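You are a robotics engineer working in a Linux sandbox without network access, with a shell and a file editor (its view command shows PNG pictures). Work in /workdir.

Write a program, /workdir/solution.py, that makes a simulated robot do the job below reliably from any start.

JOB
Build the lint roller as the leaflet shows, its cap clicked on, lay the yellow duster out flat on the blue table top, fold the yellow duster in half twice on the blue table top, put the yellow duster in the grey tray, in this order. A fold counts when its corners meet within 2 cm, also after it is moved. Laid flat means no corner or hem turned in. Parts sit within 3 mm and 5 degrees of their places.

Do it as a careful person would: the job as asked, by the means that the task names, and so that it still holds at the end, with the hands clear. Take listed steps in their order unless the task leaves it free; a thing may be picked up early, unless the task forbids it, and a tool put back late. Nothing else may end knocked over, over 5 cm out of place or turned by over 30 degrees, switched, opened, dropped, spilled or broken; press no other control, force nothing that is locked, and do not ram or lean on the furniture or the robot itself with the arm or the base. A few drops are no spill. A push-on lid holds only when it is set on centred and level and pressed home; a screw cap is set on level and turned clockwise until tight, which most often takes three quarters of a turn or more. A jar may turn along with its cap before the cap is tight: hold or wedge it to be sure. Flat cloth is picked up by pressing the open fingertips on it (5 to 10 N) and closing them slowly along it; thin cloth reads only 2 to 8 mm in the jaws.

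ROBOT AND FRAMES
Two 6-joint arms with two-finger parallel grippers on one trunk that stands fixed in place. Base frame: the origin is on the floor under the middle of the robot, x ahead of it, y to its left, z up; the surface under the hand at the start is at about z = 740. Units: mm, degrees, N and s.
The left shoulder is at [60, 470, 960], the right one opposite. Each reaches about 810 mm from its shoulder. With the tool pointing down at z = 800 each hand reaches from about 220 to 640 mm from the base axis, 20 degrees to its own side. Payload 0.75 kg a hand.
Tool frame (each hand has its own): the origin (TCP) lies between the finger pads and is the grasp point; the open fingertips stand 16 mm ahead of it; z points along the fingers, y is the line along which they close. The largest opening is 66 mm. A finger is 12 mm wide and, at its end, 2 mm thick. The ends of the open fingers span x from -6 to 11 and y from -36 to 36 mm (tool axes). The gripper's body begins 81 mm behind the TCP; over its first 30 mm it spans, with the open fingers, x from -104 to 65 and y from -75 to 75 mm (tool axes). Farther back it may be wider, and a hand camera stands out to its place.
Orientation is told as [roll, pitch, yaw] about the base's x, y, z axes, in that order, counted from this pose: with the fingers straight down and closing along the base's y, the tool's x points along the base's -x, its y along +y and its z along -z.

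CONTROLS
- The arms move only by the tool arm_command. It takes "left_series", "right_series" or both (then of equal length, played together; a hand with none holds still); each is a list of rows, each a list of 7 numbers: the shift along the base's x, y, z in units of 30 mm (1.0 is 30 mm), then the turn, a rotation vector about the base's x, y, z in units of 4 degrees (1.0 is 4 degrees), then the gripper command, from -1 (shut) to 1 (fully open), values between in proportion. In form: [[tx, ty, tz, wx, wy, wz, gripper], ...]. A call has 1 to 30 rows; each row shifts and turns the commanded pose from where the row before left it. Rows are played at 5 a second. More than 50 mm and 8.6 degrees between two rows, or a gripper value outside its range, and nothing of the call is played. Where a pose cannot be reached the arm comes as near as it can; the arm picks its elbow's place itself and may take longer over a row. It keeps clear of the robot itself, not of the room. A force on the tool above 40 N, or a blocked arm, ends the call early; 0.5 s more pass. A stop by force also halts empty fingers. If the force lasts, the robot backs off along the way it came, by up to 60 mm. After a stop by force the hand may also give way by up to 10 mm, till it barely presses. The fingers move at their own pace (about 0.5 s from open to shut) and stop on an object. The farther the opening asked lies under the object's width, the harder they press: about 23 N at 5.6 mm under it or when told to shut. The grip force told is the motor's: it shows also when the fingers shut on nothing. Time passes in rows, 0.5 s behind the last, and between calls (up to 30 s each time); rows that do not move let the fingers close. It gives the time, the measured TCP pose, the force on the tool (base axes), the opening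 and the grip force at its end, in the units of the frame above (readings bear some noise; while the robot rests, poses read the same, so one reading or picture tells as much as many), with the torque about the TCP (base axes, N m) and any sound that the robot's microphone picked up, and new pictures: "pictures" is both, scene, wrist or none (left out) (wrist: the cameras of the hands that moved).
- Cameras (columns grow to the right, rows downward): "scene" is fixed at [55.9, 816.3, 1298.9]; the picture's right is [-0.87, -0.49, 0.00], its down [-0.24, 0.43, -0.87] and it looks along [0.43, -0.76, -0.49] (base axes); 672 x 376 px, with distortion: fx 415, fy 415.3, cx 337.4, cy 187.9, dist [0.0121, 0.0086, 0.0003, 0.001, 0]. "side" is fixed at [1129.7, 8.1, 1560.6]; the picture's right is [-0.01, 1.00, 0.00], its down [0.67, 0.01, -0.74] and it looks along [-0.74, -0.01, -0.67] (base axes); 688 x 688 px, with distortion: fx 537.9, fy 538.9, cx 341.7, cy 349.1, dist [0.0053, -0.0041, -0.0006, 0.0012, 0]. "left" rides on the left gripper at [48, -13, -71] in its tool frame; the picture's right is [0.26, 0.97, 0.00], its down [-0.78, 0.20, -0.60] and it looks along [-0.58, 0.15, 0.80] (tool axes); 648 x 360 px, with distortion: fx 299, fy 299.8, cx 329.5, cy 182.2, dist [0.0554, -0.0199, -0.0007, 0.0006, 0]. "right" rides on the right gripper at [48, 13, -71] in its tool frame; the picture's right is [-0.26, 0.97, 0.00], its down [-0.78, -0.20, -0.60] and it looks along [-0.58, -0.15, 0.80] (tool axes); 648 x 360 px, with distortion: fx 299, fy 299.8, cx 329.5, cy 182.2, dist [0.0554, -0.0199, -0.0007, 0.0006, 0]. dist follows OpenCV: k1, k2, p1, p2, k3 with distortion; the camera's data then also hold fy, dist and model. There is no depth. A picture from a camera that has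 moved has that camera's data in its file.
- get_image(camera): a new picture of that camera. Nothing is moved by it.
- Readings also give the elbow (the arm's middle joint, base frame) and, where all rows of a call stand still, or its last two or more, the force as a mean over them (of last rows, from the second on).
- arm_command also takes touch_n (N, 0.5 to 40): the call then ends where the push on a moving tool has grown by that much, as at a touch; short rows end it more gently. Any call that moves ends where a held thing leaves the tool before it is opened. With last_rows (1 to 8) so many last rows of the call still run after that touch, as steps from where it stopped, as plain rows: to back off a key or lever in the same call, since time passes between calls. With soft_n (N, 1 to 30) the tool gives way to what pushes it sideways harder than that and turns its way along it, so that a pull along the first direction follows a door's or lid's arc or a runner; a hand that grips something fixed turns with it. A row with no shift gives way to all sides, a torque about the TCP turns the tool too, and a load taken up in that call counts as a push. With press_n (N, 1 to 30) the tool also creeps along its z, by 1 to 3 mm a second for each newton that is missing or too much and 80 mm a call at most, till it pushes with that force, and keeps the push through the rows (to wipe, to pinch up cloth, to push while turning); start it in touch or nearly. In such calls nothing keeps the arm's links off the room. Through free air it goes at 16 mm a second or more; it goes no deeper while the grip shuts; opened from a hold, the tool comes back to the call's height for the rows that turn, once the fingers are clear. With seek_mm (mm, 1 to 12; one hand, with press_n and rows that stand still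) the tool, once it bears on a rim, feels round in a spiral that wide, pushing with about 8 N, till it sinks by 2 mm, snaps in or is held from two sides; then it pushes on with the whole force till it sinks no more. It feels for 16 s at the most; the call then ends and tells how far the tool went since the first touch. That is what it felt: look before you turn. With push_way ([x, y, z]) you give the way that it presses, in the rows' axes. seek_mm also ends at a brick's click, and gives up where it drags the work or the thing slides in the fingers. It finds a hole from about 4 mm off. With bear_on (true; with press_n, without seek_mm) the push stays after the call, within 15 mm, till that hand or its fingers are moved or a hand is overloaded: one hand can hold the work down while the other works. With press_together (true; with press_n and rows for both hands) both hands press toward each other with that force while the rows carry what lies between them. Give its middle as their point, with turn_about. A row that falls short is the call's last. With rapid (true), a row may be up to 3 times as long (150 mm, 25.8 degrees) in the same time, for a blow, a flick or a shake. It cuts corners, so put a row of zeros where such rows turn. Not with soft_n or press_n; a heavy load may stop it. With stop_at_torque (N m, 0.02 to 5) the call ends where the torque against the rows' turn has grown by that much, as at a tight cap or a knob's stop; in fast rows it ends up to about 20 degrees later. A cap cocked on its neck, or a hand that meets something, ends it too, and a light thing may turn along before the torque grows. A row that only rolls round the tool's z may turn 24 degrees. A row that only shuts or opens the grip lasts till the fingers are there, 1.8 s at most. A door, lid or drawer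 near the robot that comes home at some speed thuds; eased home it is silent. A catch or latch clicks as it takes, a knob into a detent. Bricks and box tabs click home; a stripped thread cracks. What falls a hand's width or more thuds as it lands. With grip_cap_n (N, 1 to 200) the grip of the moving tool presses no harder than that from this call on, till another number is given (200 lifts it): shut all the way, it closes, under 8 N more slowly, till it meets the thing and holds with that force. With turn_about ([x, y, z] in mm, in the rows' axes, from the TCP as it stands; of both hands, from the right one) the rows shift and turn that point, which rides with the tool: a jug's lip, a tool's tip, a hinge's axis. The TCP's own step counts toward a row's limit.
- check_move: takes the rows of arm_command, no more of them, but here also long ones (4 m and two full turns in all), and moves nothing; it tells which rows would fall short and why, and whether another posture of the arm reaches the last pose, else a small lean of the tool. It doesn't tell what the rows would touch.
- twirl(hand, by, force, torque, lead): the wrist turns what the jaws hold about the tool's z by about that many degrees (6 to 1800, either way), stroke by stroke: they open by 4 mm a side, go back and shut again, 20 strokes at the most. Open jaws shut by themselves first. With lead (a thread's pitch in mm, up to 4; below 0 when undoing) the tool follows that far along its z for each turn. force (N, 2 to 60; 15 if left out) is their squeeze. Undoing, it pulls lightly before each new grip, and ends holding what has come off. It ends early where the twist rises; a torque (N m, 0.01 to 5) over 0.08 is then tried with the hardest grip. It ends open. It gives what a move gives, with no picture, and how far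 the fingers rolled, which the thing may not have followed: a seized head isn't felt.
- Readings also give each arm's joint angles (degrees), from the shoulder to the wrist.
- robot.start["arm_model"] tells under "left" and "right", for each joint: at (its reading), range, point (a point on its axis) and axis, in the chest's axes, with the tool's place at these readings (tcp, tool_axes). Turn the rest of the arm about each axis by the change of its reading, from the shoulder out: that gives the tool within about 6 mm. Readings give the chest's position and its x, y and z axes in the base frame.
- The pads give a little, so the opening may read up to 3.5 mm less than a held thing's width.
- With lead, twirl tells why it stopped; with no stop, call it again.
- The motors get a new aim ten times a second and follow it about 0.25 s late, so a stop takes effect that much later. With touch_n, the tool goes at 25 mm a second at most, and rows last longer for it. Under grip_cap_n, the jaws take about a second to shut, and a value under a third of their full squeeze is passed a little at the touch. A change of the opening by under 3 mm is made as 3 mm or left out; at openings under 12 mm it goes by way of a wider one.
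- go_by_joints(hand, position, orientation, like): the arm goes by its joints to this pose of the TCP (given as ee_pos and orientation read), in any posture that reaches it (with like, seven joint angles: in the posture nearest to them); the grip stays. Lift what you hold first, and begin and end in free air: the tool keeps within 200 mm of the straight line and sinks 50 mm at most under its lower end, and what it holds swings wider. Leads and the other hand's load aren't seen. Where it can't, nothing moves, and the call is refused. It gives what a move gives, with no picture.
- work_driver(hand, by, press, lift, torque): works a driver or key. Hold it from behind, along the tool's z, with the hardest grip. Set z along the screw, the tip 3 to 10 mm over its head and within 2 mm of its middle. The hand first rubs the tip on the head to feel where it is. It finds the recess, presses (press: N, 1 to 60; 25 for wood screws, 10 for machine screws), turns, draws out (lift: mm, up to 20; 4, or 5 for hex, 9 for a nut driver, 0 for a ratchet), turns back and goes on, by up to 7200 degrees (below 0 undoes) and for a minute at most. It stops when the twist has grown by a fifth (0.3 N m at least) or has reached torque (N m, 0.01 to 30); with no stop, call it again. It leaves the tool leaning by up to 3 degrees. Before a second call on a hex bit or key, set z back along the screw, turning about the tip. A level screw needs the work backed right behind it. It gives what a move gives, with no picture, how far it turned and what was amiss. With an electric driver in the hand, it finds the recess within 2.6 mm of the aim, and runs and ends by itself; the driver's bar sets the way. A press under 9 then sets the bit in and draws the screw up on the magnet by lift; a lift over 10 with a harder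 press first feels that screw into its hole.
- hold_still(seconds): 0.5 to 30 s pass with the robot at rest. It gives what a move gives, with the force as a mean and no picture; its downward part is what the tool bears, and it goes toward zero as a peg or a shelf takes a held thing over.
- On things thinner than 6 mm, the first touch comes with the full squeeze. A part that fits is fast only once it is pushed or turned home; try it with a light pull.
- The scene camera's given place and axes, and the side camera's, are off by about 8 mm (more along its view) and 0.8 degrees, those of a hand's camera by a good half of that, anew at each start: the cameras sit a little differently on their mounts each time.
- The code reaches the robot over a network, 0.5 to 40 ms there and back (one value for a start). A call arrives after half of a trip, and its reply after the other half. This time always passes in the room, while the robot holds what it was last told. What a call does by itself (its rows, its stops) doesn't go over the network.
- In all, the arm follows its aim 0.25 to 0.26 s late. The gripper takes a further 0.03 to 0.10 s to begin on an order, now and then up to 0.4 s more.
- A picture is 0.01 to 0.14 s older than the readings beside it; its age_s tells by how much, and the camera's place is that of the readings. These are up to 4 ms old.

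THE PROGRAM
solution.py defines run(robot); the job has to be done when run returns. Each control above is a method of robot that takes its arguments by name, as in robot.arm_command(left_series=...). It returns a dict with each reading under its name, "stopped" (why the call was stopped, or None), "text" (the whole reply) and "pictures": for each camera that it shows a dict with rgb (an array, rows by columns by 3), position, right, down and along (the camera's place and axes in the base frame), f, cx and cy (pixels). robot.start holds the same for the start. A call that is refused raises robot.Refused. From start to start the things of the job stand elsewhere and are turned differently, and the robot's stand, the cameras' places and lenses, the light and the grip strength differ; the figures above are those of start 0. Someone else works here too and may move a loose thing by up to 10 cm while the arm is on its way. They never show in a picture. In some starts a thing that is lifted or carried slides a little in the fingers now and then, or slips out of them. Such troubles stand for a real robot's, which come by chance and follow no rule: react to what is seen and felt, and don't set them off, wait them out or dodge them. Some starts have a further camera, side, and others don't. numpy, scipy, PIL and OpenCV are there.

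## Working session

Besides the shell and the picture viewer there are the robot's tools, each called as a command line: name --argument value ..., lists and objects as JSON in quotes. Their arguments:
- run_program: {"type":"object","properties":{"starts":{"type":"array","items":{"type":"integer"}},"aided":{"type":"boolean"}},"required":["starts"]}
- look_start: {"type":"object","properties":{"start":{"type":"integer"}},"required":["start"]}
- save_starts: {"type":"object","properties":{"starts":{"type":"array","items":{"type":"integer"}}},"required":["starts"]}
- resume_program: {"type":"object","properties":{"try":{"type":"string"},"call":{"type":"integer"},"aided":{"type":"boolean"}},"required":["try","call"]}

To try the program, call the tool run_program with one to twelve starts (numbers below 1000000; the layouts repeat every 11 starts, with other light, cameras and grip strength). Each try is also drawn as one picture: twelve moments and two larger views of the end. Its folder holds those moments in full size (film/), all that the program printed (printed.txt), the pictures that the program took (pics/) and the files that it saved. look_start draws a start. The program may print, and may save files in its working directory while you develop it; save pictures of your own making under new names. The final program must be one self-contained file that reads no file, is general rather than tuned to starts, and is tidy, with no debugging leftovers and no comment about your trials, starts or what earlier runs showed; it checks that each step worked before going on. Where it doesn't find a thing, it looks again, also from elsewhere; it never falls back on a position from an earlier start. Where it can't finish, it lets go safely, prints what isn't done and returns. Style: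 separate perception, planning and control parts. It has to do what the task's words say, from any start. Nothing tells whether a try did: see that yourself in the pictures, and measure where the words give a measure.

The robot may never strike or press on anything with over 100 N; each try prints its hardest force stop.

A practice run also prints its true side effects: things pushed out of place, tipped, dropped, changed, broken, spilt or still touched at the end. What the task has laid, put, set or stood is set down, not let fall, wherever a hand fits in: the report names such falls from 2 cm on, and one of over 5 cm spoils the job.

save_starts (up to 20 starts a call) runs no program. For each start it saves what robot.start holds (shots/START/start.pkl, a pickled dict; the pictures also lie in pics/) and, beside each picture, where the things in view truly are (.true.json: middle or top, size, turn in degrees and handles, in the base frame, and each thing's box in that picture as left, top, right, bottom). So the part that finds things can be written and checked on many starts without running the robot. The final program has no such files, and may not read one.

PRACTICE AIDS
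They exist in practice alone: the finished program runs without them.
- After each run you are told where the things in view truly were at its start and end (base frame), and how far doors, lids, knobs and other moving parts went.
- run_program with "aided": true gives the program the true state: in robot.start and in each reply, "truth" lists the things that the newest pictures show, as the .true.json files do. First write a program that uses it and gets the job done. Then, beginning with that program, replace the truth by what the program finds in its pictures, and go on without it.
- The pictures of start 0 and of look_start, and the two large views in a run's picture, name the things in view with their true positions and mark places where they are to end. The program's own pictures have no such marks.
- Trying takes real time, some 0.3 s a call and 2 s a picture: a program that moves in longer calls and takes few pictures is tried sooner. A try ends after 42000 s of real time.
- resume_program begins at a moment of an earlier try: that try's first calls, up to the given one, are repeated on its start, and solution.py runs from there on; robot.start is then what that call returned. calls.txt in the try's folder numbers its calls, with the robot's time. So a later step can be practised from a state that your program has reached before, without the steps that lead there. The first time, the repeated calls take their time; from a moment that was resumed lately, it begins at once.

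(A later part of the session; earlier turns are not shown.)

```bash
cd /workdir && cat src/d_cloth.py src/e_planning.py
```

```text
# ======================================================================================
# Perception: the duster
# ======================================================================================

CLOTH_SIZE = 350.0
CLOTH_Z = TABLE_Z + 1.5
CLOTH_AREA = (150, -660), (790, 440)
# Red lines divide the duster into six strips each way, so one of them runs along its middle.
LINE_SPACING = CLOTH_SIZE / 6


class Silhouette:
    """Where the views show the duster over the table; what any of them shows bare is left out."""

    def __init__(self, views, low, high, pitch, z=CLOTH_Z):
        grid = level_grid(low, high, z, pitch)
        self.low, self.pitch = grid[0, 0, :2], pitch
        cloth, bare = np.zeros((2, *grid.shape[:2]), np.float32)
        for view in views:
            pixels, yellow = view.project(grid), view.colours["yellow"]
            cloth = np.maximum(cloth, view.sample(yellow * view.free, pixels))
            bare = np.maximum(bare, view.sample((1 - yellow) * view.free * np.maximum(
                view.colours["table"], view.colours["lit"]), pixels))
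        mask = cv2.morphologyEx(((cloth > 0.5) & (bare < 0.5)).astype(np.uint8), cv2.MORPH_OPEN, np.ones((2, 2)))
        contours = cv2.findContours(mask, cv2.RETR_EXTERNAL, cv2.CHAIN_APPROX_NONE)[0]
        contour = max(contours, key=cv2.contourArea, default=np.zeros((1, 1, 2), np.int32))
        self.mask = cv2.drawContours(np.zeros_like(mask), [contour], 0, 1, -1)
        self.depth = pitch * (cv2.distanceTransform(self.mask, cv2.DIST_L2, 5) - 0.5)
        self.area = pitch ** 2 * cv2.contourArea(contour)
        columns, rows = contour[:, 0].T
        self.rim = grid[rows, columns, :2]
        # Where the rim has no bare table next to it, the duster may go on out of sight.
        size = 2 * int(np.ceil(5 / pitch)) + 1
        self.sure = cv2.dilate(bare, np.ones((size, size), np.uint8))[rows, columns] > 0.5
        self.views,self.grid=views,grid #D

    def inside(self, points):
        """How far the points lie within the rim."""
        cells = ((points - self.low) / self.pitch).astype(np.float32).reshape(len(points), -1, 2)
        return cv2.remap(self.depth, cells[..., 1], cells[..., 0], cv2.INTER_LINEAR).reshape(points.shape[:-1])

    def centre(self):
        return self.low + self.pitch * np.argwhere(self.mask).mean(0)

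    def tip(self, way):
        """The point of the rim that lies farthest along a direction."""
        return self.rim[(self.rim @ way).argmax()]

    def corners(self):
        """The corners, counterclockwise, of the four straight lines that fit the rim best."""
        corners = cv2.boxPoints(cv2.minAreaRect(self.rim.astype(np.float32))).astype(float)
        corners = corners[np.argsort([heading(corner - corners.mean(0)) for corner in corners])]
        for reach in (25, 10, 5):
            lines = []
            for a, b in zip(corners, np.roll(corners, -1, 0)):
                share = (self.rim - a) @ (b - a) / norm(b - a) ** 2
                points = self.rim[self.sure & (distance_to_segment(self.rim, a, b) < reach) & (np.abs(share - 0.5) < 0.46)]
                points = points if len(points) > 10 else np.array([a, b])
                dx, dy, x, y = cv2.fitLine(points.astype(np.float32), cv2.DIST_HUBER, 1.0, 0.01, 0.01).ravel()
                lines.append([dy, -dx, dx * y - dy * x])
            meets = np.cross(np.roll(lines, 1, 0), lines)
            if np.abs(meets[:, 2]).min() < 0.5:
                break
            corners = meets[:, :2] / meets[:, 2:]
        return corners


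def sides_of(corners):
    return norm(np.roll(corners, -1, 0) - corners)


def rim_faults(silhouette, corners):
    """How far the worst corner is cut off, and how far the rim strays from the sides between the corners."""
    rim = silhouette.rim[silhouette.sure]
    stray = np.min([distance_to_segment(rim, a, b) for a, b in zip(corners, np.roll(corners, -1, 0))], 0)
    return max(norm(rim - corner).min() for corner in corners), np.percentile(stray, 99)


def side_along(corners, direction):
    """The side of a rectangle, as a vector, that points most nearly in a direction."""
    return max(np.roll(corners, -1, 0) - corners, key=lambda side: unit(side) @ direction)


def cloth_pixels(view, place, azimuth, alongs, acrosses):
    """The pixels of a grid on the cloth round a place: rows along the azimuth, columns across it."""
    points = place + alongs[:, None, None] * toward(azimuth) + acrosses[:, None] * toward(azimuth + 90)
    return view.project(np.insert(points, 2, CLOTH_Z, 2))


def find_edge(view, place, azimuth):
    """How far from a place, along the azimuth, the duster begins; None if that doesn't show."""
    alongs = np.arange(-45, 20, 0.5)
    pixels = cloth_pixels(view, place, azimuth, alongs, np.arange(-12.0, 13))
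    steps = view.sample((2 * view.colours["yellow"] - 1) * view.free, pixels).mean(1)
    edge = np.cumsum(steps).argmin()
    return alongs[edge] if steps[:edge].sum() < -5 and steps[edge:].sum() > 10 else None


def line_strength(view, place, azimuth, alongs, acrosses):
    """How clearly a red line runs along the azimuth at each of the offsets across it."""
    redness = np.log((view.smooth[..., 0] + 8) / (view.smooth[..., 1] + 8))
    pixels = [cloth_pixels(view, place, azimuth, alongs, acrosses + side) for side in (0, -5, 5)]
    here, *beside = (view.sample(redness, p) for p in pixels)
    weight = np.min([view.sample(view.colours["yellow"] * view.free, p) for p in pixels], 0)
    ridge = (here - 0.25 * np.min(beside, 0) - 0.75 * np.max(beside, 0)) * weight
    return np.convolve(ridge.sum(0) / np.maximum(weight.sum(0), 6), np.ones(5) / 5, "same")


def find_middle(view, place, azimuth):
    """How far across the azimuth the nearest red line lies from a place on the flat duster, or None."""
    offsets = np.arange(-26, 26.1, 0.5)
    strength = sum(share * line_strength(view, place, azimuth, np.arange(-6.0, 25), offsets + k * LINE_SPACING)
                   for k, share in ((-1, 0.2), (0, 0.6), (1, 0.2)))
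    LAST[0]=strength.max() #D
    return offsets[strength.argmax()] if strength.max() > 0.02 else None


def find_pinched_middle(view, place, azimuth):
    """The same for shut fingers that hide the middle line, as told by its two neighbours."""
    offsets = np.arange(20, 62, 0.5)
    strengths = [line_strength(view, place, azimuth, np.arange(-7.0, 8), side * offsets) for side in (1, -1)]
    LAST[:4]=[s.max() for s in strengths]+[offsets[s.argmax()] for s in strengths] #D
    if min(map(np.max, strengths)) < 0.02:
        return None
    return (offsets[strengths[0].argmax()] - offsets[strengths[1].argmax()]) / 2


# ======================================================================================
# Planning: room to move, routes and grasps
# ======================================================================================

def box_points(*spans, pitch=9.0):
    """Points on the faces of a box."""
    axes = [np.linspace(a, b, int(np.ceil((b - a) / pitch)) + 1) for a, b in spans]
    points = np.stack(np.meshgrid(*axes), -1).reshape(-1, 3)
    return points[np.any((points == points.min(0)) | (points == points.max(0)), 1)]


GRIPPER_POINTS = np.vstack([box_points(*spans) for spans in GRIPPER_BOXES])


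def finger_points(opening):
    rings = [np.stack([block, (block + block[[2, 3, 0, 1, 6, 7, 4, 5]]) / 2]) for block in finger_blocks(opening)]
    return np.vstack([np.linspace(ring[:, :4], ring[:, 4:], 6).reshape(-1, 3) for ring in rings])


def housing_points(arm):
    """The gripper without its fingers, in the tool frame."""
    return np.vstack([GRIPPER_POINTS, box_points((43, 66), (-11, 11), (-95, -73)) + [0, 13 * arm.side, 0]])


def body_points(body):
    return body.pose.to_world([at_height(radius * toward(angle), z)
                               for radius, bottom, top, _ in SHAPES[body.name].prisms
                               for z in np.linspace(bottom, top, int((top - bottom) / 10) + 2)
                               for angle in range(0, 360, 20)])


def distance_to(body, points):
    local = body.pose.to_local(points)
    from_axis, distances = norm(local[:, :2]), []
    for radius, bottom, top, _ in SHAPES[body.name].prisms:
        gaps = np.column_stack([from_axis - radius, np.maximum(bottom - local[:, 2], local[:, 2] - top)])
        distances.append(norm(np.maximum(gaps, 0)) + np.minimum(gaps.max(1), 0))
    return np.min(distances, 0)


class Scene:
    """What is known to stand on the table, and where the arms are."""

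    def __init__(self):
        self.bodies = {}
        self.leaflet = self.tray = self.front = None
        self.arms = {}

    def blocks(self):
        """The corners of convex blocks round the standing parts and the leaflet."""
        blocks = [body_points(body) for body in self.bodies.values()]
        if self.leaflet is not None:
            depth, width, height = LEAFLET_SIZE
            blocks.append(self.leaflet.to_world(np.vstack([
                np.linspace([x, -width / 2, z], [x, width / 2, z], 12) for x, z in ((0, 0), (depth, 0), (depth, height))])))
        return blocks

    def distance(self, points, skip=()):
        """How far each point is from the nearest obstacle other than the table."""
        x, _, z = points.T
        distances = [np.maximum.reduce([x - 177, z - 835, 780 - z])]
        distances += [distance_to(body, points) for name, body in self.bodies.items() if name not in skip]
        if self.leaflet is not None:
            x, y, z = self.leaflet.to_local(points).T
            cos, sin = toward(LEAFLET_LEAN)
            distances.append(np.maximum.reduce([z * sin - x * cos, x - LEAFLET_SIZE[0],
                                                np.abs(y) - LEAFLET_SIZE[1] / 2, z - LEAFLET_SIZE[2]]))
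        if self.tray is not None and "tray" not in skip:
            x, y, z = self.tray.to_local(points).T
            distances.append(np.maximum(np.maximum(np.abs(x), np.abs(y)) - TRAY_SIZE / 2, z))
        return np.min(distances, 0)

    def in_tray(self, points, margin):
        """Whether all points lie within the tray's outline, and by a margin."""
        local = self.tray.to_local([at_height(point, TRAY_RIM) for point in points])
        return np.abs(local).max() < TRAY_SIZE / 2 - margin

    def room(self, arm, pose, points, skip=()):
        """The least room around the arm at a pose; points are the hand's, in the tool frame."""
        elbow, wrist, _ = arm.links(arm.joints(pose))
        points, forearm = pose.to_world(points), np.linspace(elbow, wrist, 12)
        rooms = [self.distance(points, skip).min(), points[:, 2].min() - TABLE_Z + 20,
                 self.distance(forearm, skip).min() - 40]
        for hand, capsules in self.arms.items():
            for a, b, radius in capsules if hand != arm.hand else ():
                rooms += [distance_to_segment(points[::4], a, b).min() - radius,
                          distance_to_segment(forearm, a, b).min() - radius - 45]
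        return min(rooms)


def hand_points(arm, opening, held=None):
    """Points all over the hand and the body that it holds, in the tool frame."""
    return np.vstack([housing_points(arm), finger_points(opening)] + ([body_points(held)] if held else []))


def straight(start, goal, pace=38.0, turn=6.2):
    """The poses along the straight way to a goal, one for each row."""
    step = start.step_to(goal)
    count = int(np.ceil(max(norm(step[:3]) / pace, norm(step[3:]) / turn, 1e-3)))
    return [between(start, goal, share) for share in np.arange(1, count + 1) / count]


def by_joints(arm, start, goal, pace=40.0):
    """The poses along an even turn of all joints to a goal, one for each row."""
    first, last = arm.joints(start), arm.joints(goal)
    fine = [arm.pose(q) for q in np.linspace(first, last, 9)]
    steps = np.array([a.step_to(b) for a, b in zip(fine, fine[1:])])
    count = int(np.ceil(8 * max(norm(steps[:, :3]).max() / pace, norm(steps[:, 3:]).max() / 6.2, 1e-3)))
    return [arm.pose(q) for q in np.linspace(first, last, count + 1)[1:]]


def raised(arm, pose, z):
    """A pose straight above the given one, at the height z or as near to it as the arm gets."""
    for height in np.arange(z, pose.p[2], -15.0):
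        higher = Pose(at_height(pose.p, height), pose.R)
        if arm.leeway(higher) > 0:
            return higher
    return pose


def plan_route(scene, arm, start, goal, points, pace=40.0):
    """The lowest way between two poses that keeps clear of things, or else the clearest one."""
    wanted = min(30, *(scene.room(arm, pose, points) - 3 for pose in (start, goal)))
    best = -np.inf, None
    for z in (0, 860, 920, 980, 1030, 1080, 1130):
        first, last = raised(arm, start, z), raised(arm, goal, z)
        middle = by_joints(arm, first, last, pace)
        path = (straight(start, first, pace) if first is not start else []) + middle
        path += straight(last, goal, pace) if last is not goal else []
        checked = [start] + path
        checked += [between(a, b, 0.5) for a, b in zip(checked, path)]
        room = min(scene.room(arm, pose, points) for pose in checked)
        room = min(room - wanted, *(scene.room(arm, pose, points) - 25 for pose in middle[2:-2]), np.inf)
        if room >= 0:
            return path
        best = max(best, (room, path), key=lambda pair: pair[0])
    return best[1]


# How a part is held: the tool's point that its axis runs through, that point's height on the
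# part, the part's width there, the most that the fingers may press, and the leans to choose from.
Hold = namedtuple("Hold", "point height width squeeze leans")
HOLDS = {
    "ring": Hold((4, 0, 11), 7.5, 32.0, 200, (36, 42, 48)),
    "drum": Hold((2, 0, 4), 36.0, 35.5, 200, (30, 36, 44, 24)),
    "roll": Hold((2, 0, 4), 36.0, 47.0, 6, (33, 38, 45)),
    "cap": Hold((4, 0, 11), 12.0, 21.0, 200, (28, 36, 44, 20)),
    "cover": Hold((2, 0, 6), 40.0, 54.4, 12, (38, 44, 50)),
}
# The heights on the stand at which a part's foot clears everything, meets its guide and is seated,
# what guides it, and the tilt at which a sleeve is hooked over that guide.
Seat = namedtuple("Seat", "clear entry home guide tilt")
SEATS = {
    "ring": Seat(213.4, 213.4, 101.2, "handle", 0),
    "drum": Seat(213.4, 213.4, 113.2, "handle", 0),
    "roll": Seat(213.4, 201.2, 101.2, "drum", 12),
    "cap": Seat(213.4, 213.4, 201.8, "handle", 0),
    "cover": Seat(220.0, 204.5, 101.2, "roll", 0),
}
BACK_OFF = 75.0
HOVER = 25.0


def holding(body, azimuth, lean):
    """The tool's pose that holds an upright part."""
    hold, axes = HOLDS[body.name], tool_axes(azimuth, lean)
    return Pose(body.pose.p + hold.height * UP - axes @ hold.point, axes)


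def carrying(held, place, azimuth):
    """The tool's pose that brings a held body to a place, with the fingers toward the azimuth."""
    axes = TOOL_DOWN @ turn_between(held.pose.R[:, 2], -UP)
    axes = turn_between(UP, place.R[:, 2]) @ rot([0, 0, azimuth + 90 - heading(axes[:, 1])]) @ axes
< truncated lines 303-319 >
... = hand_points(arm, OPEN)
    room = min(scene.room(arm, pose, points, touched) for pose in poses) - 4
    if room < 0:
        return room
    return 18 + min(room, 16) + 0.3 * min(leeway, 15) - 0.1 * abs(arm.joints(poses[0])[5])


def plan_placing(scene, arm, held):
    """The rating of the best azimuth at which to lower a held part onto the stand, and that azimuth."""
    seat, options = SEATS[held.name], []
    built = ("stand", *PARTS[:PARTS.index(held.name)])
    for azimuth in range(-70, 31, 10):
        first, last = (carrying(held, on_stand(scene, height), azimuth) for height in (seat.clear + HOVER, seat.home))
        rating = rate(scene, arm, [last, backed_off(last), between(first, last, 0.5), first], built)
        options.append((rating - 0.1 * abs(azimuth + 15) * (rating > 0), azimuth))
    return max(options)


def plan_watching(scene, arm, azimuth):
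    """A pose from which the other hand's camera sees across a hand that works at the stand toward the azimuth."""
    options, points = [], hand_points(arm, OPEN)
    for across, distance, lean in product(azimuth + np.arange(60, 121, 10), range(170, 330, 30), (45, 35)):
        place = scene.bodies["stand"].pose.p[:2] - distance * toward(across)
        pose = Pose(at_height(place, 980 + 0.02 * distance * (45 - lean)), tool_axes(across, lean))
        lack = min(arm.leeway(pose) - 4, 0) + min(scene.room(arm, pose, points) - 30, 0)
        options.append((10 * lack - abs(across - azimuth - 90) - 0.3 * distance, pose))
    return max(options, key=lambda option: option[0])[1]


def plan_grasp(scene, arm, body):
    """The rating of the best pose in which to take a standing part to the stand, and that pose."""
    options, leans = [], HOLDS[body.name].leans
    for lean in leans:
        placing, _ = plan_placing(scene, arm, Body(body.name, holding(body, 0, lean).inverse() @ body.pose))
        for azimuth in np.arange(-136, 137, 8) + arm.outward(body.pose.p):
            grasp = holding(body, azimuth, lean)
            poses = [grasp, backed_off(grasp, BACK_OFF / 2), backed_off(grasp), grasp.shifted(70 * UP),
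                     grasp.shifted(140 * UP)]
            rating = rate(scene, arm, poses, [body.name]) + 5 * min(placing, 0)
            options.append((rating - 0.3 * abs(lean - leans[0]) * (rating > 0), grasp))
    return max(options, key=lambda option: option[0])


# ======================================================================================
# Planning: looking at, pinching and leading the duster
# ======================================================================================

# The fingers hide most of a hand camera's picture; its clear band lies this far ahead of the tool's z.
BAND = 17
PINCH_OPENING = 44.0
LEANS = (0, 6, -6, 12, -12, 18, -18, 24, -24, 28, 32, 36, 40, 45)
SIDES = {"left": 1, "right": -1}


def plan_gaze(scene, arm, target, distance, azimuth):
    """A pose whose camera has a point of the table in its clear band, from as straight above as it can."""
    options, points = [], hand_points(arm, OPEN)
    for slant, turn in product(range(0, 61, 5), (0, -25, 25, -50, 50)):
        axes = tool_axes(azimuth + turn, slant - BAND)
        camera = at_height(target, TABLE_Z) - distance * tool_axes(azimuth + turn, slant)[:, 2]
        options.append((slant + 0.6 * abs(turn), Pose(camera - axes @ arm.mount.p, axes)))
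    for _, pose in sorted(options, key=lambda option: option[0]):
        if arm.at_ease(pose) and arm.leeway(pose) > 3 and scene.room(arm, pose, points) > 25:
            return pose
    return None


def suits(scene, arm, pose):
    """Whether the hand can come down to a pose on the table with its fingers open for a pinch."""
    skip = ["tray"] if scene.in_tray([pose.to_world(TIPS)], 50) else []
    poses = pose, pose.shifted(40 * UP)
    return (all(arm.at_ease(pose) and arm.leeway(pose) > 3 for pose in poses)
            and all(scene.room(arm, pose, hand_points(arm, PINCH_OPENING), skip) > 6 for pose in poses))


def plan_stance(scene, arm, place, azimuth, leans=LEANS):
    """The tool's pose with the first of the leans at which both fingertips can stand at a place, or None."""
    poses = (tips_at(at_height(place, TABLE_Z), tool_axes(azimuth, lean)) for lean in leans)
    return next((pose for pose in poses if suits(scene, arm, pose)), None)


def lean_of(pose):
    return np.degrees(np.arccos(np.clip(-pose.R[2, 2], -1, 1)))


def plan_pinch(scene, arm, silhouette, tip, azimuths):
    """The tool's pose that pinches the cloth as near to a tip of it as there is room for, or None.

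    Both fingertips are to stand on the cloth; where it is narrow, they may stand astride of it.
    """
    offsets = np.moveaxis(np.mgrid[-70:71:2.0, -70:71:2.0], 0, -1).reshape(-1, 2)
    costs = []
    for azimuth in azimuths:
        feet = np.array([x * toward(azimuth) + y * (PINCH_OPENING / 2 + 1) * toward(azimuth + 90)
                         for y in (0, -1, 1) for x in (-4, 4)])
        depths = silhouette.inside(tip + offsets[:, None] + feet)
        margin, astride = depths.min(1), np.where(depths[:, :2].min(1) > 5, 50, np.inf)
        costs.append(norm(offsets) + np.where(margin < 2, astride, 4 * np.maximum(6 - margin, 0)))
    turns = np.abs(np.subtract.outer(azimuths, azimuths))
    costs = np.array(costs) + 0.03 * np.abs(azimuths - np.mean(azimuths))[:, None]
    best_cost, best = np.inf, None
    for _ in range(150):
        turn, spot = np.unravel_index(costs.argmin(), costs.shape)
        if costs[turn, spot] >= best_cost:
            break
        pose = plan_stance(scene, arm, tip + offsets[spot], azimuths[turn])
        if pose is not None and costs[turn, spot] + 0.25 * lean_of(pose) < best_cost:
            best_cost, best = costs[turn, spot] + 0.25 * lean_of(pose), pose
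        costs[np.ix_(turns[turn] < 15, norm(offsets - offsets[spot]) < 5)] = np.inf
    return best


def within_reach(arm, point, axes):
    """The tool's pose with its tips at a point, tipped outward from the axes no more than the reach asks."""
    side = at_height(toward(arm.outward(point) - 90), 0)
    low, high = 0.0, 85 - lean_of(Pose(point, axes))
    if arm.at_ease(tips_at(point, axes)):
        return tips_at(point, axes)
    for _ in range(9):
        tilt = (low + high) / 2
        low, high = (low, tilt) if arm.at_ease(tips_at(point, rot(tilt * side) @ axes)) else (tilt, high)
    return tips_at(point, rot(high * side) @ axes)


def given_room(scene, arm, stop, way):
    """A stop of the shut fingers, moved along a way by as little as keeps the hand clear of the things on the table."""
    scene, points = copy(scene), hand_points(arm, 4)
    scene.arms = {}
    return max((stop.shifted(by * way) for by in range(0, 61, 10)),
               key=lambda moved: min(scene.room(arm, within_reach(arm, *moved), points), 18) - 0.05 * norm(moved.p - stop.p))


def plan_lead(arms, starts, stops, pace):
    """Paths on which the hands' tips go in step from stop to stop; a stop is a pose of the tips."""
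    fine = {hand: [starts[hand]] for hand in stops}
    lasts = {hand: Pose(starts[hand].to_world(TIPS), starts[hand].R) for hand in stops}
    for goals in zip(*stops.values()):
        goals = dict(zip(stops, goals))
        count = max(len(straight(lasts[hand], goals[hand], 4, 1)) for hand in stops)
        for hand, share in product(stops, np.arange(1, count + 1) / count):
            fine[hand].append(within_reach(arms[hand], *between(lasts[hand], goals[hand], share)))
        lasts = goals
    steps = np.array([[a.step_to(b) for a, b in zip(path, path[1:])] for path in fine.values()])
    rows = np.r_[0, np.cumsum(np.maximum(norm(steps[..., :3]) / pace, norm(steps[..., 3:]) / 5.5).max(0))]
    picked = np.interp(np.linspace(0, rows[-1], int(rows[-1]) + 2)[1:], rows, np.arange(len(rows)))
    return {hand: [between(path[int(k)], path[int(np.ceil(k))], k % 1) for k in picked] for hand, path in fine.items()}


# The free square of the table: the x of its near side and the y of its middle.
Ground = namedtuple("Ground", "near middle")


def plan_ground(scene):
    """The square beside the tray that leaves the most room to the tray and to the other things."""
    near, first = max(scene.front + 20, 226), scene.tray.p[1] + (TRAY_SIZE + CLOTH_SIZE) / 2
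    square = box_points((near, near + CLOTH_SIZE), (-CLOTH_SIZE / 2, CLOTH_SIZE / 2), (CLOTH_Z, CLOTH_Z))

    def crowding(gap):
        others = scene.distance(square + [0, first + gap, 0], ["tray"]).min()
        return (40 - gap) ** 2 + (40 - np.clip(others, 0, 40)) ** 2

    return Ground(near, first + min(range(12, 39, 2), key=crowding))


class Line(namedtuple("Line", "centre angle span")):
    """A level line between the hands: its middle, its heading from the right hand to the left, and its length."""

    def end(self, hand):
        return self.centre + SIDES[hand] * self.span / 2 * toward(self.angle)

    def inward(self, hand):
        return self.angle + 90 * (1 + SIDES[hand])

    def azimuth(self, hand):
        """On a long line both hands face to the right, so that they can turn far; on a short one they face each other."""
        return self.inward("left" if self.span > 0.8 * CLOTH_SIZE else hand)

    def stops(self, way, steps):
        """For both hands, a stop for each step: a shift along the way and a height over the table."""
        lean = leans_apart(self.span)[0]
        return {hand: [Pose(at_height(self.end(hand) + shift * way, TABLE_Z + height), tool_axes(self.azimuth(hand), lean))
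                       for shift, height in steps] for hand in HANDS}


def leans_apart(span):
    """The leans that keep two hands apart that face each other over a span."""
    return [lean for lean in LEANS if toward(lean) @ [115, -112] < span / 2 - 32] or LEANS[-1:]


def line_through(ends):
    left, right = (ends[hand][:2] for hand in HANDS)
    return Line((left + right) / 2, heading(left - right), norm(left - right))


def swing(start, goal, height):
    """The stops on which the hands go level from one line to another, keeping their distance."""
    lines = [Line(*(a + share * (b - a) for a, b in zip(start, goal))) for share in np.linspace(0, 1, 9)[1:]]
    return {hand: [line.stops(toward(0), [(0, height)])[hand][0] for line in lines] for hand in HANDS}


def ramp(length):
    """The steps along which a duster that hangs from its fold is laid down.

    On the nearly level stretch its hems trail on the table, which turns back any corner that got tucked under.
    """
    return [(-length - 5, 200), (-length, 180), (-0.75 * length, 148), (-63 - 0.2 * length, 138), (0, 25)]


# How far the middle of the folded duster then lies behind the hands.
FOLD_TRAIL = CLOTH_SIZE / 4 - PINCH_OPENING / 2
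# The folded duster is carried by a flap of this width along its last fold.
FLAP = 30.0


def ease_of(scene, arms, stops):
    """How well both hands get through their stops: the least of their room and leeway, and their arms' distance."""
    worst = np.inf
    for places in zip(*stops.values()):
        poses = {hand: within_reach(arms[hand], *place) for hand, place in zip(stops, places)}
        scene.arms = {hand: arms[hand].capsules(pose) for hand, pose in poses.items()}
        for (hand, pose), place in zip(poses.items(), places):
            arm, tipped = arms[hand], norm(rotvec(pose.R @ place.R.T))
            worst = min(worst, scene.room(arm, pose, hand_points(arm, 10)[::3]) - 8, 2 * arm.leeway(pose) - 6, 60 - tipped)
    return worst


def plan_laying(scene, arms, span, turns, then):
    """How to lay down a duster that hangs from a fold between the hands, with its near half leading.

    Gives the fold's last place, the way to it and the ramp's steps; then tells whether the next step can follow.
    """
    scene, ground, options = copy(scene), plan_ground(scene), []
    for turn, length, x, y in product(turns, (260, 230, 200), range(70, 260, 10), range(-120, 121, 15)):
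        way, centre = toward(turn + 180), np.array([ground.near + x, ground.middle + y])
        line = Line(centre + FOLD_TRAIL * way, 90 + turn, span)
        cloth = centre + np.array([a * way + b * (span / 2 + 14) * toward(line.angle)
                                   for a in (100 - length, -90, 0, 90) for b in np.linspace(-1, 1, 7)])
        gap = min(scene.distance(np.insert(cloth, 2, CLOTH_Z, 1)).min(), cloth[:, 0].min() - scene.front + 15)
        strain = sum(max(norm(line.end(hand) - back * way - arms[hand].shoulder[:2]) - reach, 0) ** 2
                     for hand in HANDS for back, reach in ((0, 620), (length, 660)))
        if gap > 10:
            options.append((strain / 400 + max(30 - gap, 0) ** 2 / 8 + 0.4 * (260 - length) + 0.3 * abs(turn - turns[0])
                            + 0.03 * norm(centre - [ground.near + 130, -40]), line, way, ramp(length)))
    best, tried = (-np.inf, None), []
    for _, line, way, steps in sorted(options, key=lambda option: option[0]):
        scene.arms = {}
        if not any(norm(line.centre - old) < 8 for old in tried) and then(scene, line, way):
            ease = ease_of(scene, arms, line.stops(way, steps[1:]))
            best = max(best, (ease, (line, way, steps)), key=lambda pair: pair[0])
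            tried.append(line.centre)
        if best[0] > 0 or len(tried) > 60:
            break
    LAST[0]=max(best[0],-999) #D
    return best[1]


def plan_crease(scene, arms, line):
    """The poses in which both hands can pinch the ends of a line, or None."""
    scene, poses = copy(scene), {}
    scene.arms = {}
    for hand in HANDS:
        poses[hand] = plan_stance(scene, arms[hand], line.end(hand), line.azimuth(hand), leans_apart(line.span))
        if poses[hand] is None:
            return None
        scene.arms = {hand: arms[hand].capsules(poses[hand])}
    return poses


def middle_line(centre, side, margin):
    """The line between the hands that pinch a duster along one of its sides, a margin within its edges."""
    return Line(centre, heading(side * np.sign(side[1])), norm(side) - 2 * margin)


def plan_scoop(scene, arm, fold, inward):
    """The tool's pose with one fingertip on the folded duster and the other, lower, outside its fold; or None."""
    azimuth = heading(inward) - 90
    pose = tips_at(at_height(fold + (FLAP - PINCH_OPENING / 2) * inward, TABLE_Z),
                   rot(7 * at_height(toward(azimuth), 0)) @ tool_axes(azimuth, 0))
    return pose if suits(scene, arm, pose) else None


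def plan_trailing(arm, place, way, steps):
    """One hand's stops for steps along a way to a place; the fingers trail as much as the reach asks."""
    azimuth, stops = heading(way) + 90, []
    for shift, height in steps:
        point = at_height(place + shift * way, TABLE_Z + height)
        choices = [rot(tilt * at_height(toward(azimuth), 0)) @ tool_axes(azimuth, 0) for tilt in range(0, 46, 3)]
        stops.append(Pose(point, next((axes for axes in choices if arm.at_ease(tips_at(point, axes))), choices[-1])))
    return stops
```

```bash
cd /workdir && cat src/f_control.py src/g_survey.py src/c_scene.py dev/cl.py dev/x_all.py mk.sh lay.sh
```

```text
# ======================================================================================
# Control
# ======================================================================================

class Rig:
    """Moves the hands to true poses and takes their pictures.

    Every move starts from where the tool is read to be, so the joints' lag never adds up.
    """

    # How far the command of each joint must turn back before friction lets the joint follow.
    DEAD_BAND = np.array([0.6, 0.9, 0.9, 0.1, 0.1, 0.1])

    def __init__(self, robot):
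        self.robot, self.reply = robot, robot.start
        self.arms = {hand: Arm(hand) for hand in HANDS}
        self.openings = {hand: OPEN if self.width(hand) > 60 else SHUT for hand in HANDS}
        self.ways = {hand: np.zeros(6) for hand in HANDS}
        self.held = dict.fromkeys(HANDS)
        self.heard = []
        self.scene = Scene()

    def pose(self, hand):
        return self.arms[hand].corrected(*self.arms[hand].reading(self.reply))

    def tips(self, hand):
        return self.pose(hand).to_world(TIPS)

    def width(self, hand):
        return self.reply[hand + "_grip_width"]

    def force(self, hand):
        return np.array(self.reply.get(hand + "_mean force", self.reply[hand + "_force"]))

    def _rows(self, hand, path, count, opening):
        arm = self.arms[hand]
        angles = [arm.joints(pose) - arm.offsets for pose in [self.pose(hand)] + list(path)]
        told, first_ways, turning = [arm.pose(angles[0])], self.ways[hand], angles[0]
        for q in angles[1:]:
            moved = np.abs(q - turning) > 0.04
            self.ways[hand] = np.where(moved, np.sign(q - turning), self.ways[hand])
            turning = np.where(moved, q, turning)
            told.append(arm.pose(q + (self.ways[hand] - first_ways) * self.DEAD_BAND / 2))
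        told += told[-1:] * (count - len(path))
        first, last = np.broadcast_to(self.openings[hand] if opening is None else opening, 2)
        self.openings[hand] = last
        return np.array([np.r_[(b.p - a.p) / 30, rotvec(b.R @ a.R.T) / 4, width / 33 - 1]
                         for a, b, width in zip(told, told[1:], np.linspace(first, last, count))])

    def play(self, paths, rest=1, opening=None, **options):
        """Lead the hands along their paths, one pose a row. Returns why it was stopped, if it was.

        opening is what the fingers go to: one width, or one for the first and one for the last row.
        """
        count = max(map(len, paths.values())) + rest
        rows = {hand: self._rows(hand, path, count, opening) for hand, path in paths.items()}
        # Rows that are longer than the robot takes are split.
        parts = 1 + int(max(max(norm(r[:, :3]).max() / 1.62, norm(r[:, 3:6]).max() / 2.1) for r in rows.values()))
        rows = {hand: np.repeat(r / np.r_[[parts] * 6, 1], parts, 0).tolist() for hand, r in rows.items()}
        for first in range(0, count * parts, 30):
            series = {hand + "_series": r[first:first + 30] for hand, r in rows.items()}
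            self.reply = self.robot.arm_command(**series, **options)
            self.heard.append(str(self.reply.get("heard", "")))
            if self.reply["stopped"]:
                break
        self.scene.arms = {hand: arm.capsules(self.pose(hand)) for hand, arm in self.arms.items()}
        return self.reply["stopped"]

    def move_all(self, goals, pace=40.0, **options):
        return self.play({hand: straight(self.pose(hand), goal, pace) for hand, goal in goals.items()}, **options)

    def move(self, hand, goal, pace=40.0, **options):
        return self.move_all({hand: goal}, pace, **options)

    def shift(self, hand, by, **options):
        return self.move(hand, self.pose(hand).shifted(by), **options)

    def grip(self, hands, opening, rest=2, **options):
        return self.play(dict.fromkeys(hands, []), rest, opening, **options)

    def travel(self, hand, goal, **options):
        """Go to a pose that may be far off, clear of the things on the table."""
        arm, held = self.arms[hand], self.held[hand]
        points = hand_points(arm, self.width(hand), held)
        path = plan_route(self.scene, arm, self.pose(hand), goal, points, 28.0 if held else 38.0)
        return self.play({hand: path}, **options)

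    def lead(self, stops, pace=25.0, **options):
        """Lead the tips of one or both hands in step through their stops."""
        paths = plan_lead(self.arms, {hand: self.pose(hand) for hand in stops}, stops, pace)
        r=self.play(paths, **options) #D
        for h in stops: #D
            if norm(self.tips(h)-stops[h][-1].p)>22: note('SHORT',h,self.tips(h),stops[h][-1].p,self.reply['text'][:200]) #D
        return r #D
        return self.play(paths, **options)

    def settle(self, hand, goal, within=1.0, tries=8):
        """Take up the joints' friction until the tool is at the goal."""
        for _ in range(tries):
            step = self.pose(hand).step_to(goal)
            if norm(step[:3]) < within and norm(step[3:]) < within:
                return
            self.move(hand, goal, rest=0)

    def look(self, hand, **options):
        """A picture of the hand's camera, once the arm is at rest."""
        self.play({hand: []}, pictures="wrist", **options)
        return View(self.arms[hand], self.reply["pictures"][hand], self.reply)


# ======================================================================================
# The job: looking round
# ======================================================================================

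def looking(x, y, z, azimuth, lean):
    return Pose(np.array([x, y, z], float), tool_axes(azimuth, lean))


PARKED = {"left": looking(300, 470, 1080, 0, 0), "right": looking(300, -440, 1080, 0, 0)}
PART_VIEWS = {
    "left": [looking(330, 240, 1080, 0, 0), looking(370, 170, 1050, -10, -19), looking(320, 100, 1040, -50, -8),
             looking(370, 120, 1050, 55, -5), looking(370, 290, 1070, 0, -24), looking(380, 400, 1060, -25, -20),
             looking(430, 420, 1050, -95, 0), looking(280, 360, 1040, -15, 12)],
    "right": [looking(340, 0, 1050, 75, 15), looking(410, 0, 1010, 95, 18), looking(300, -20, 1010, 95, 5),
              looking(330, -60, 1060, 30, 5)],
}
TRAY_VIEWS = [looking(380, -300, 1080, 0, -15), looking(380, -420, 1080, 0, -20), looking(400, -280, 1070, -70, -10)]
SECOND_TRAY_VIEWS = [looking(430, -520, 1080, -40, -10), looking(470, -330, 1080, 0, 0), looking(400, -200, 1080, 0, -15)]
SECOND_VIEWS = [looking(450, 330, 1060, 0, -15), looking(430, 130, 1050, -30, 0), looking(330, 330, 1050, -100, -15),
                looking(330, 150, 1050, 70, -15), looking(350, 60, 1030, -60, 0)]


def tour(rig, hand, poses):
    views = []
    for pose in poses:
        rig.travel(hand, pose)
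        views.append(rig.look(hand))
    return views


def park(rig, hands=HANDS):
    for hand in hands:
        rig.travel(hand, PARKED[hand], opening=OPEN)


def locate_tray(rig):
    """Find the tray where it stands now."""
    views = []
    for poses in (TRAY_VIEWS, SECOND_TRAY_VIEWS):
        views += tour(rig, "right", poses)
        tray = find_tray(views)
        if tray is not None:
            note('tray',tray.p,round(heading(tray.R[:,0]))) #D
            rig.scene.tray = tray
            return
    raise Failure("can't find the tray")


def survey(rig):
    """Calibrate the arms and their cameras, and find everything on the table."""
    scene = rig.scene
    tray_views = tour(rig, "right", TRAY_VIEWS)
    views = tour(rig, "left", PART_VIEWS["left"])
    rig.travel("left", PARKED["left"])
    views += tour(rig, "right", PART_VIEWS["right"])
    rig.travel("right", PARKED["right"])
    for arm in rig.arms.values():
        if not any(calibrate_mount(view) for view in tray_views + views if view.arm is arm):
            print(f"The {arm.hand} camera keeps its nominal place: the fingers don't show well.")
    for view in tray_views + views:
        view.refresh()
    sightings = {name: find_parts(views, name, *PARTS_AREA, spread=(10, 10, 10, 3, 3, 1)) for name in LOOKS}
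    if min(map(len, sightings.values())) < 2:
        views += tour(rig, "left", SECOND_VIEWS)
        sightings = {name: find_parts(views, name, *PARTS_AREA, spread=(10, 10, 10, 3, 3, 1)) for name in LOOKS}
    if not sightings["stand"]:
        raise Failure("can't find the roller's handle")
    scene.bodies = calibrate_joints(rig.arms.values(), {name: pairs for name, pairs in sightings.items() if pairs})
    for view in tray_views + views:
        view.refresh()
    scene.leaflet, scene.tray = find_leaflet(views), find_tray(tray_views)
    scene.front = find_table_front(tray_views + views)


# ======================================================================================
# Perception: the things on the table
# ======================================================================================

PARTS_AREA = (180, -250), (700, 560)
LEAFLET_SIZE = (195, 420, 265)
LEAFLET_LEAN = 36
TRAY_SIZE, TRAY_RIM, TRAY_FLOOR = 250, 770.0, 744.0


def find_parts(views, name, low, high, spread=(4, 4, 3, 1.5, 1.5, 1)):
    """The (view, fit) pairs that agree on where a standing thing is."""
    sightings = [(view, fit) for view in views for fit in find_standing(view, name, low, high, spread)
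                 if fit.quality > 0.45]
    group = agreeing(sightings, 4.5 * spread[0])
    return group if any(fit.quality > 0.6 for _, fit in group) else []


def others_than(bodies, *names):
    return [body for name, body in bodies.items() if name not in names]


def sight(bodies, view, name):
    """A standing part as the view shows it at or near its known place, or None."""
    known = bodies[name]
    near = find_standing(view, name, known.pose.p[:2] - 60, known.pose.p[:2] + 60, (3, 3, 2, 1, 1, 1))
    guesses = [Body(name, known.pose.shifted([x, y, 0])) for x, y in product((0, -5, 5), repeat=2)]
    fits = [fit_body(view, body, (2, 2, 2, 0.7, 0.7, 1), 8, others_than(bodies, name))
            for body in guesses + [fit.body for fit in near if fit.quality > 0.4]]
    best = max(fits, key=lambda fit: fit.quality * (len(fit.match.points) >= 25))
    note('sight',name,round(best.quality,2),len(best.match.points),best.body.pose.p-known.pose.p) #D
    if best.quality < 0.55 or len(best.match.points) < 25:
        return None
    return Body(name, Pose(best.body.pose.p, np.eye(3)))


def still_there(bodies, view, name):
    fit = fit_body(view, bodies[name], (2, 2, 1.5, 0.5, 0.5, 1), 4, others_than(bodies, name))
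    return fit.quality > 0.6 and len(fit.match.points) >= 25


def fit_held(view, body, spread, others=(), search=True):
    """Fit a part in the fingers, which close along its y axis; it may have slid or turned between them."""
    def fit(x=0, z=0, turn=0, wider=0.0):
        return fit_body(view, body, spread + wider * np.array([1, 0, 1, 0, 2, 0]), 6 if search else 4, others,
                        flats=True, pivot=HOLDS[body.name].height, start=[x, 0, z, 0, turn, 0], swell=0.3)

    near = fit()
    if near.quality > 0.66 or not search:
        return near
    far = max((fit(*start, wider=6.0) for start in product((-6, 0, 6), (-12, -6, 0, 6), (-12, 0, 12))),
              key=lambda fit: fit.quality * (len(fit.match.points) > 0.7 * len(near.match.points)))
    return far if far.quality > max(near.quality + 0.12, 0.6) else near


def contrast_map(views, colour, grid):
    """From 1 where the views show the colour at the grid's points to -1 where they show the table."""
    total, count = np.zeros(grid.shape[:2], np.float32), 0.5
    for view in views:
        pixels = view.project(grid)
        total += view.sample((view.colours[colour] - view.colours["table"]) * view.free, pixels)
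        count = count + view.sample(view.free.astype(np.float32), pixels)
    return total / count


def find_patch(views, colour, low, high, z, inside, around, turns):
    """The pose at which a rectangle shows a colour and the rest of a larger one shows the table.

    The rectangles are (lowest x, highest x, half the width in y) in the pose's own frame.
    """
    pitch = 4.0
    grid = level_grid(low, high, z, pitch)
    contrast = contrast_map(views, colour, grid)
    offsets = np.moveaxis(np.mgrid[-62:63, -62:63], 0, -1) * pitch
    best = 0.45, None
    for turn in turns:
        x, y = offsets @ toward(turn), np.abs(offsets @ toward(turn + 90))
        core, whole = ((x > a) & (x < b) & (y < c) for a, b, c in (inside, around))
        kernel = core / core.sum() - (whole & ~core) / (whole & ~core).sum()
        score = cv2.filter2D(contrast, -1, kernel.astype(np.float32), borderType=cv2.BORDER_CONSTANT)
        if score.max() > best[0]:
            best = score.max(), Pose(grid.reshape(-1, 3)[score.argmax()], rot([0, 0, turn]))
    return best[1]


def find_leaflet(views):
    """The middle of the foot of the leaflet's face, with x pointing away from the robot."""
    half = LEAFLET_SIZE[1] / 2
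    return find_patch(views, "white", (380, -250), (850, 750), TABLE_Z,
                      (0, 30, half), (-30, 30, half + 20), range(-30, 31, 2))


def find_tray(views):
    """The middle of the tray at the height of its rim."""
    half = TRAY_SIZE / 2
    return find_patch(views, "grey", (150, -750), (750, -50), TRAY_RIM,
                      (-half, half, half), (-half - 25, half + 25, half + 25), range(-44, 45, 2))


def find_table_front(views):
    """The x at which the table begins."""
    grid = level_grid((140, -300), (420, 300), TABLE_Z, 2.0)
    table, seen = np.zeros((2, len(grid)))
    for view in views:
        pixels = view.project(grid)
        table += view.sample(view.colours["table"] * view.free, pixels).sum(1)
        seen += view.sample(view.free.astype(np.float32), pixels).sum(1)
    return grid[np.cumsum(table / np.maximum(seen, 1) - 0.25).argmin(), 0, 0]


def duster(rig,cam='side',tag=''):
    rig.robot.get_image(camera='side' if 'side' in rig.robot.start['pictures'] else 'scene'); t=SPY[0].truth.get('duster')
    if t is None: note(tag); return np.zeros((4,3))
    note(tag,[[int(x) for x in c] for c in t['own_corners']],'open',t['lies_open'],'top',t['top_z'],{k:v for k,v in t.items() if k not in('name','centre','corners','top_z','own_corners','lies_open')} or '')
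    return np.array(t['own_corners'])
def START(): return int(os.getcwd().split('start')[-1])
def show(sil,tag,marks=(),corners=True):
    im=np.zeros((*sil.mask.shape,3),np.float32); w=np.zeros(sil.mask.shape,np.float32)
    for v in sil.views:
        px=v.project(sil.grid); ray=unit(sil.grid-v.camera.p); k=v.sample(v.free.astype(np.float32),px)*ray[...,2]**2
        better=k>w; im[better]=v.sample(v.smooth,px)[better]; w=np.maximum(w,k)
    s=2 if sil.pitch>=1 else 1
    im=cv2.resize((255*(im/255)**0.8).astype(np.uint8),None,fx=s,fy=s,interpolation=cv2.INTER_CUBIC); f=lambda p:tuple(int(round(u)) for u in ((np.asarray(p)[:2]-sil.low)/sil.pitch+.5)[::-1]*s)
    for p,k in zip(sil.rim[::3],sil.sure[::3]): im[f(p)[::-1][0]%im.shape[0],f(p)[::-1][1]%im.shape[1]]=(0,0,255) if k else (255,0,255)
    for p in marks: cv2.circle(im,f(p),3,(255,0,0),-1)
    if corners and 'duster' in SPY[0].truth:
        for p in SPY[0].truth['duster']['own_corners']: cv2.circle(im,f(p),5,(0,255,0),1)
    if sil.pitch>1.5 and sil.area>0:
        c=f(sil.centre()); im=cv2.getRectSubPix(im,(520,520),c)
    cv2.imwrite(f'sil_{SPY[0].n:03d}_{tag}.png',im[::-1,::-1,::-1])
def RUN(): return int(os.getcwd().split('/')[-1].split('_')[0])
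def own(rig):
    rig.robot.get_image(camera='side'); return np.array(SPY[0].truth['duster']['own_corners'])[:,:2]
LIMIT=4200
def budget():
    if time.time()-SPY[0].t0>LIMIT: raise Failure('dev time limit')
def main(rig,spy):
    try:
        for done in do_job(rig): note('DONE',done)
    except Failure: traceback.print_exc(limit=-2,file=sys.stdout)
    clear_hands(rig)
#!/bin/sh
cd /workdir && cat dev/cl.py "$1" > dev/_x.py && python3 build.py dev/_x.py && python3 -c "import ast;ast.parse(open('/workdir/solution.py').read())" && echo built
#!/bin/sh
cd /workdir; (echo "VARIANT=$1"; cat ${2:-dev/x_lay.py}) > dev/_v.py; ./mk.sh dev/_v.py
```

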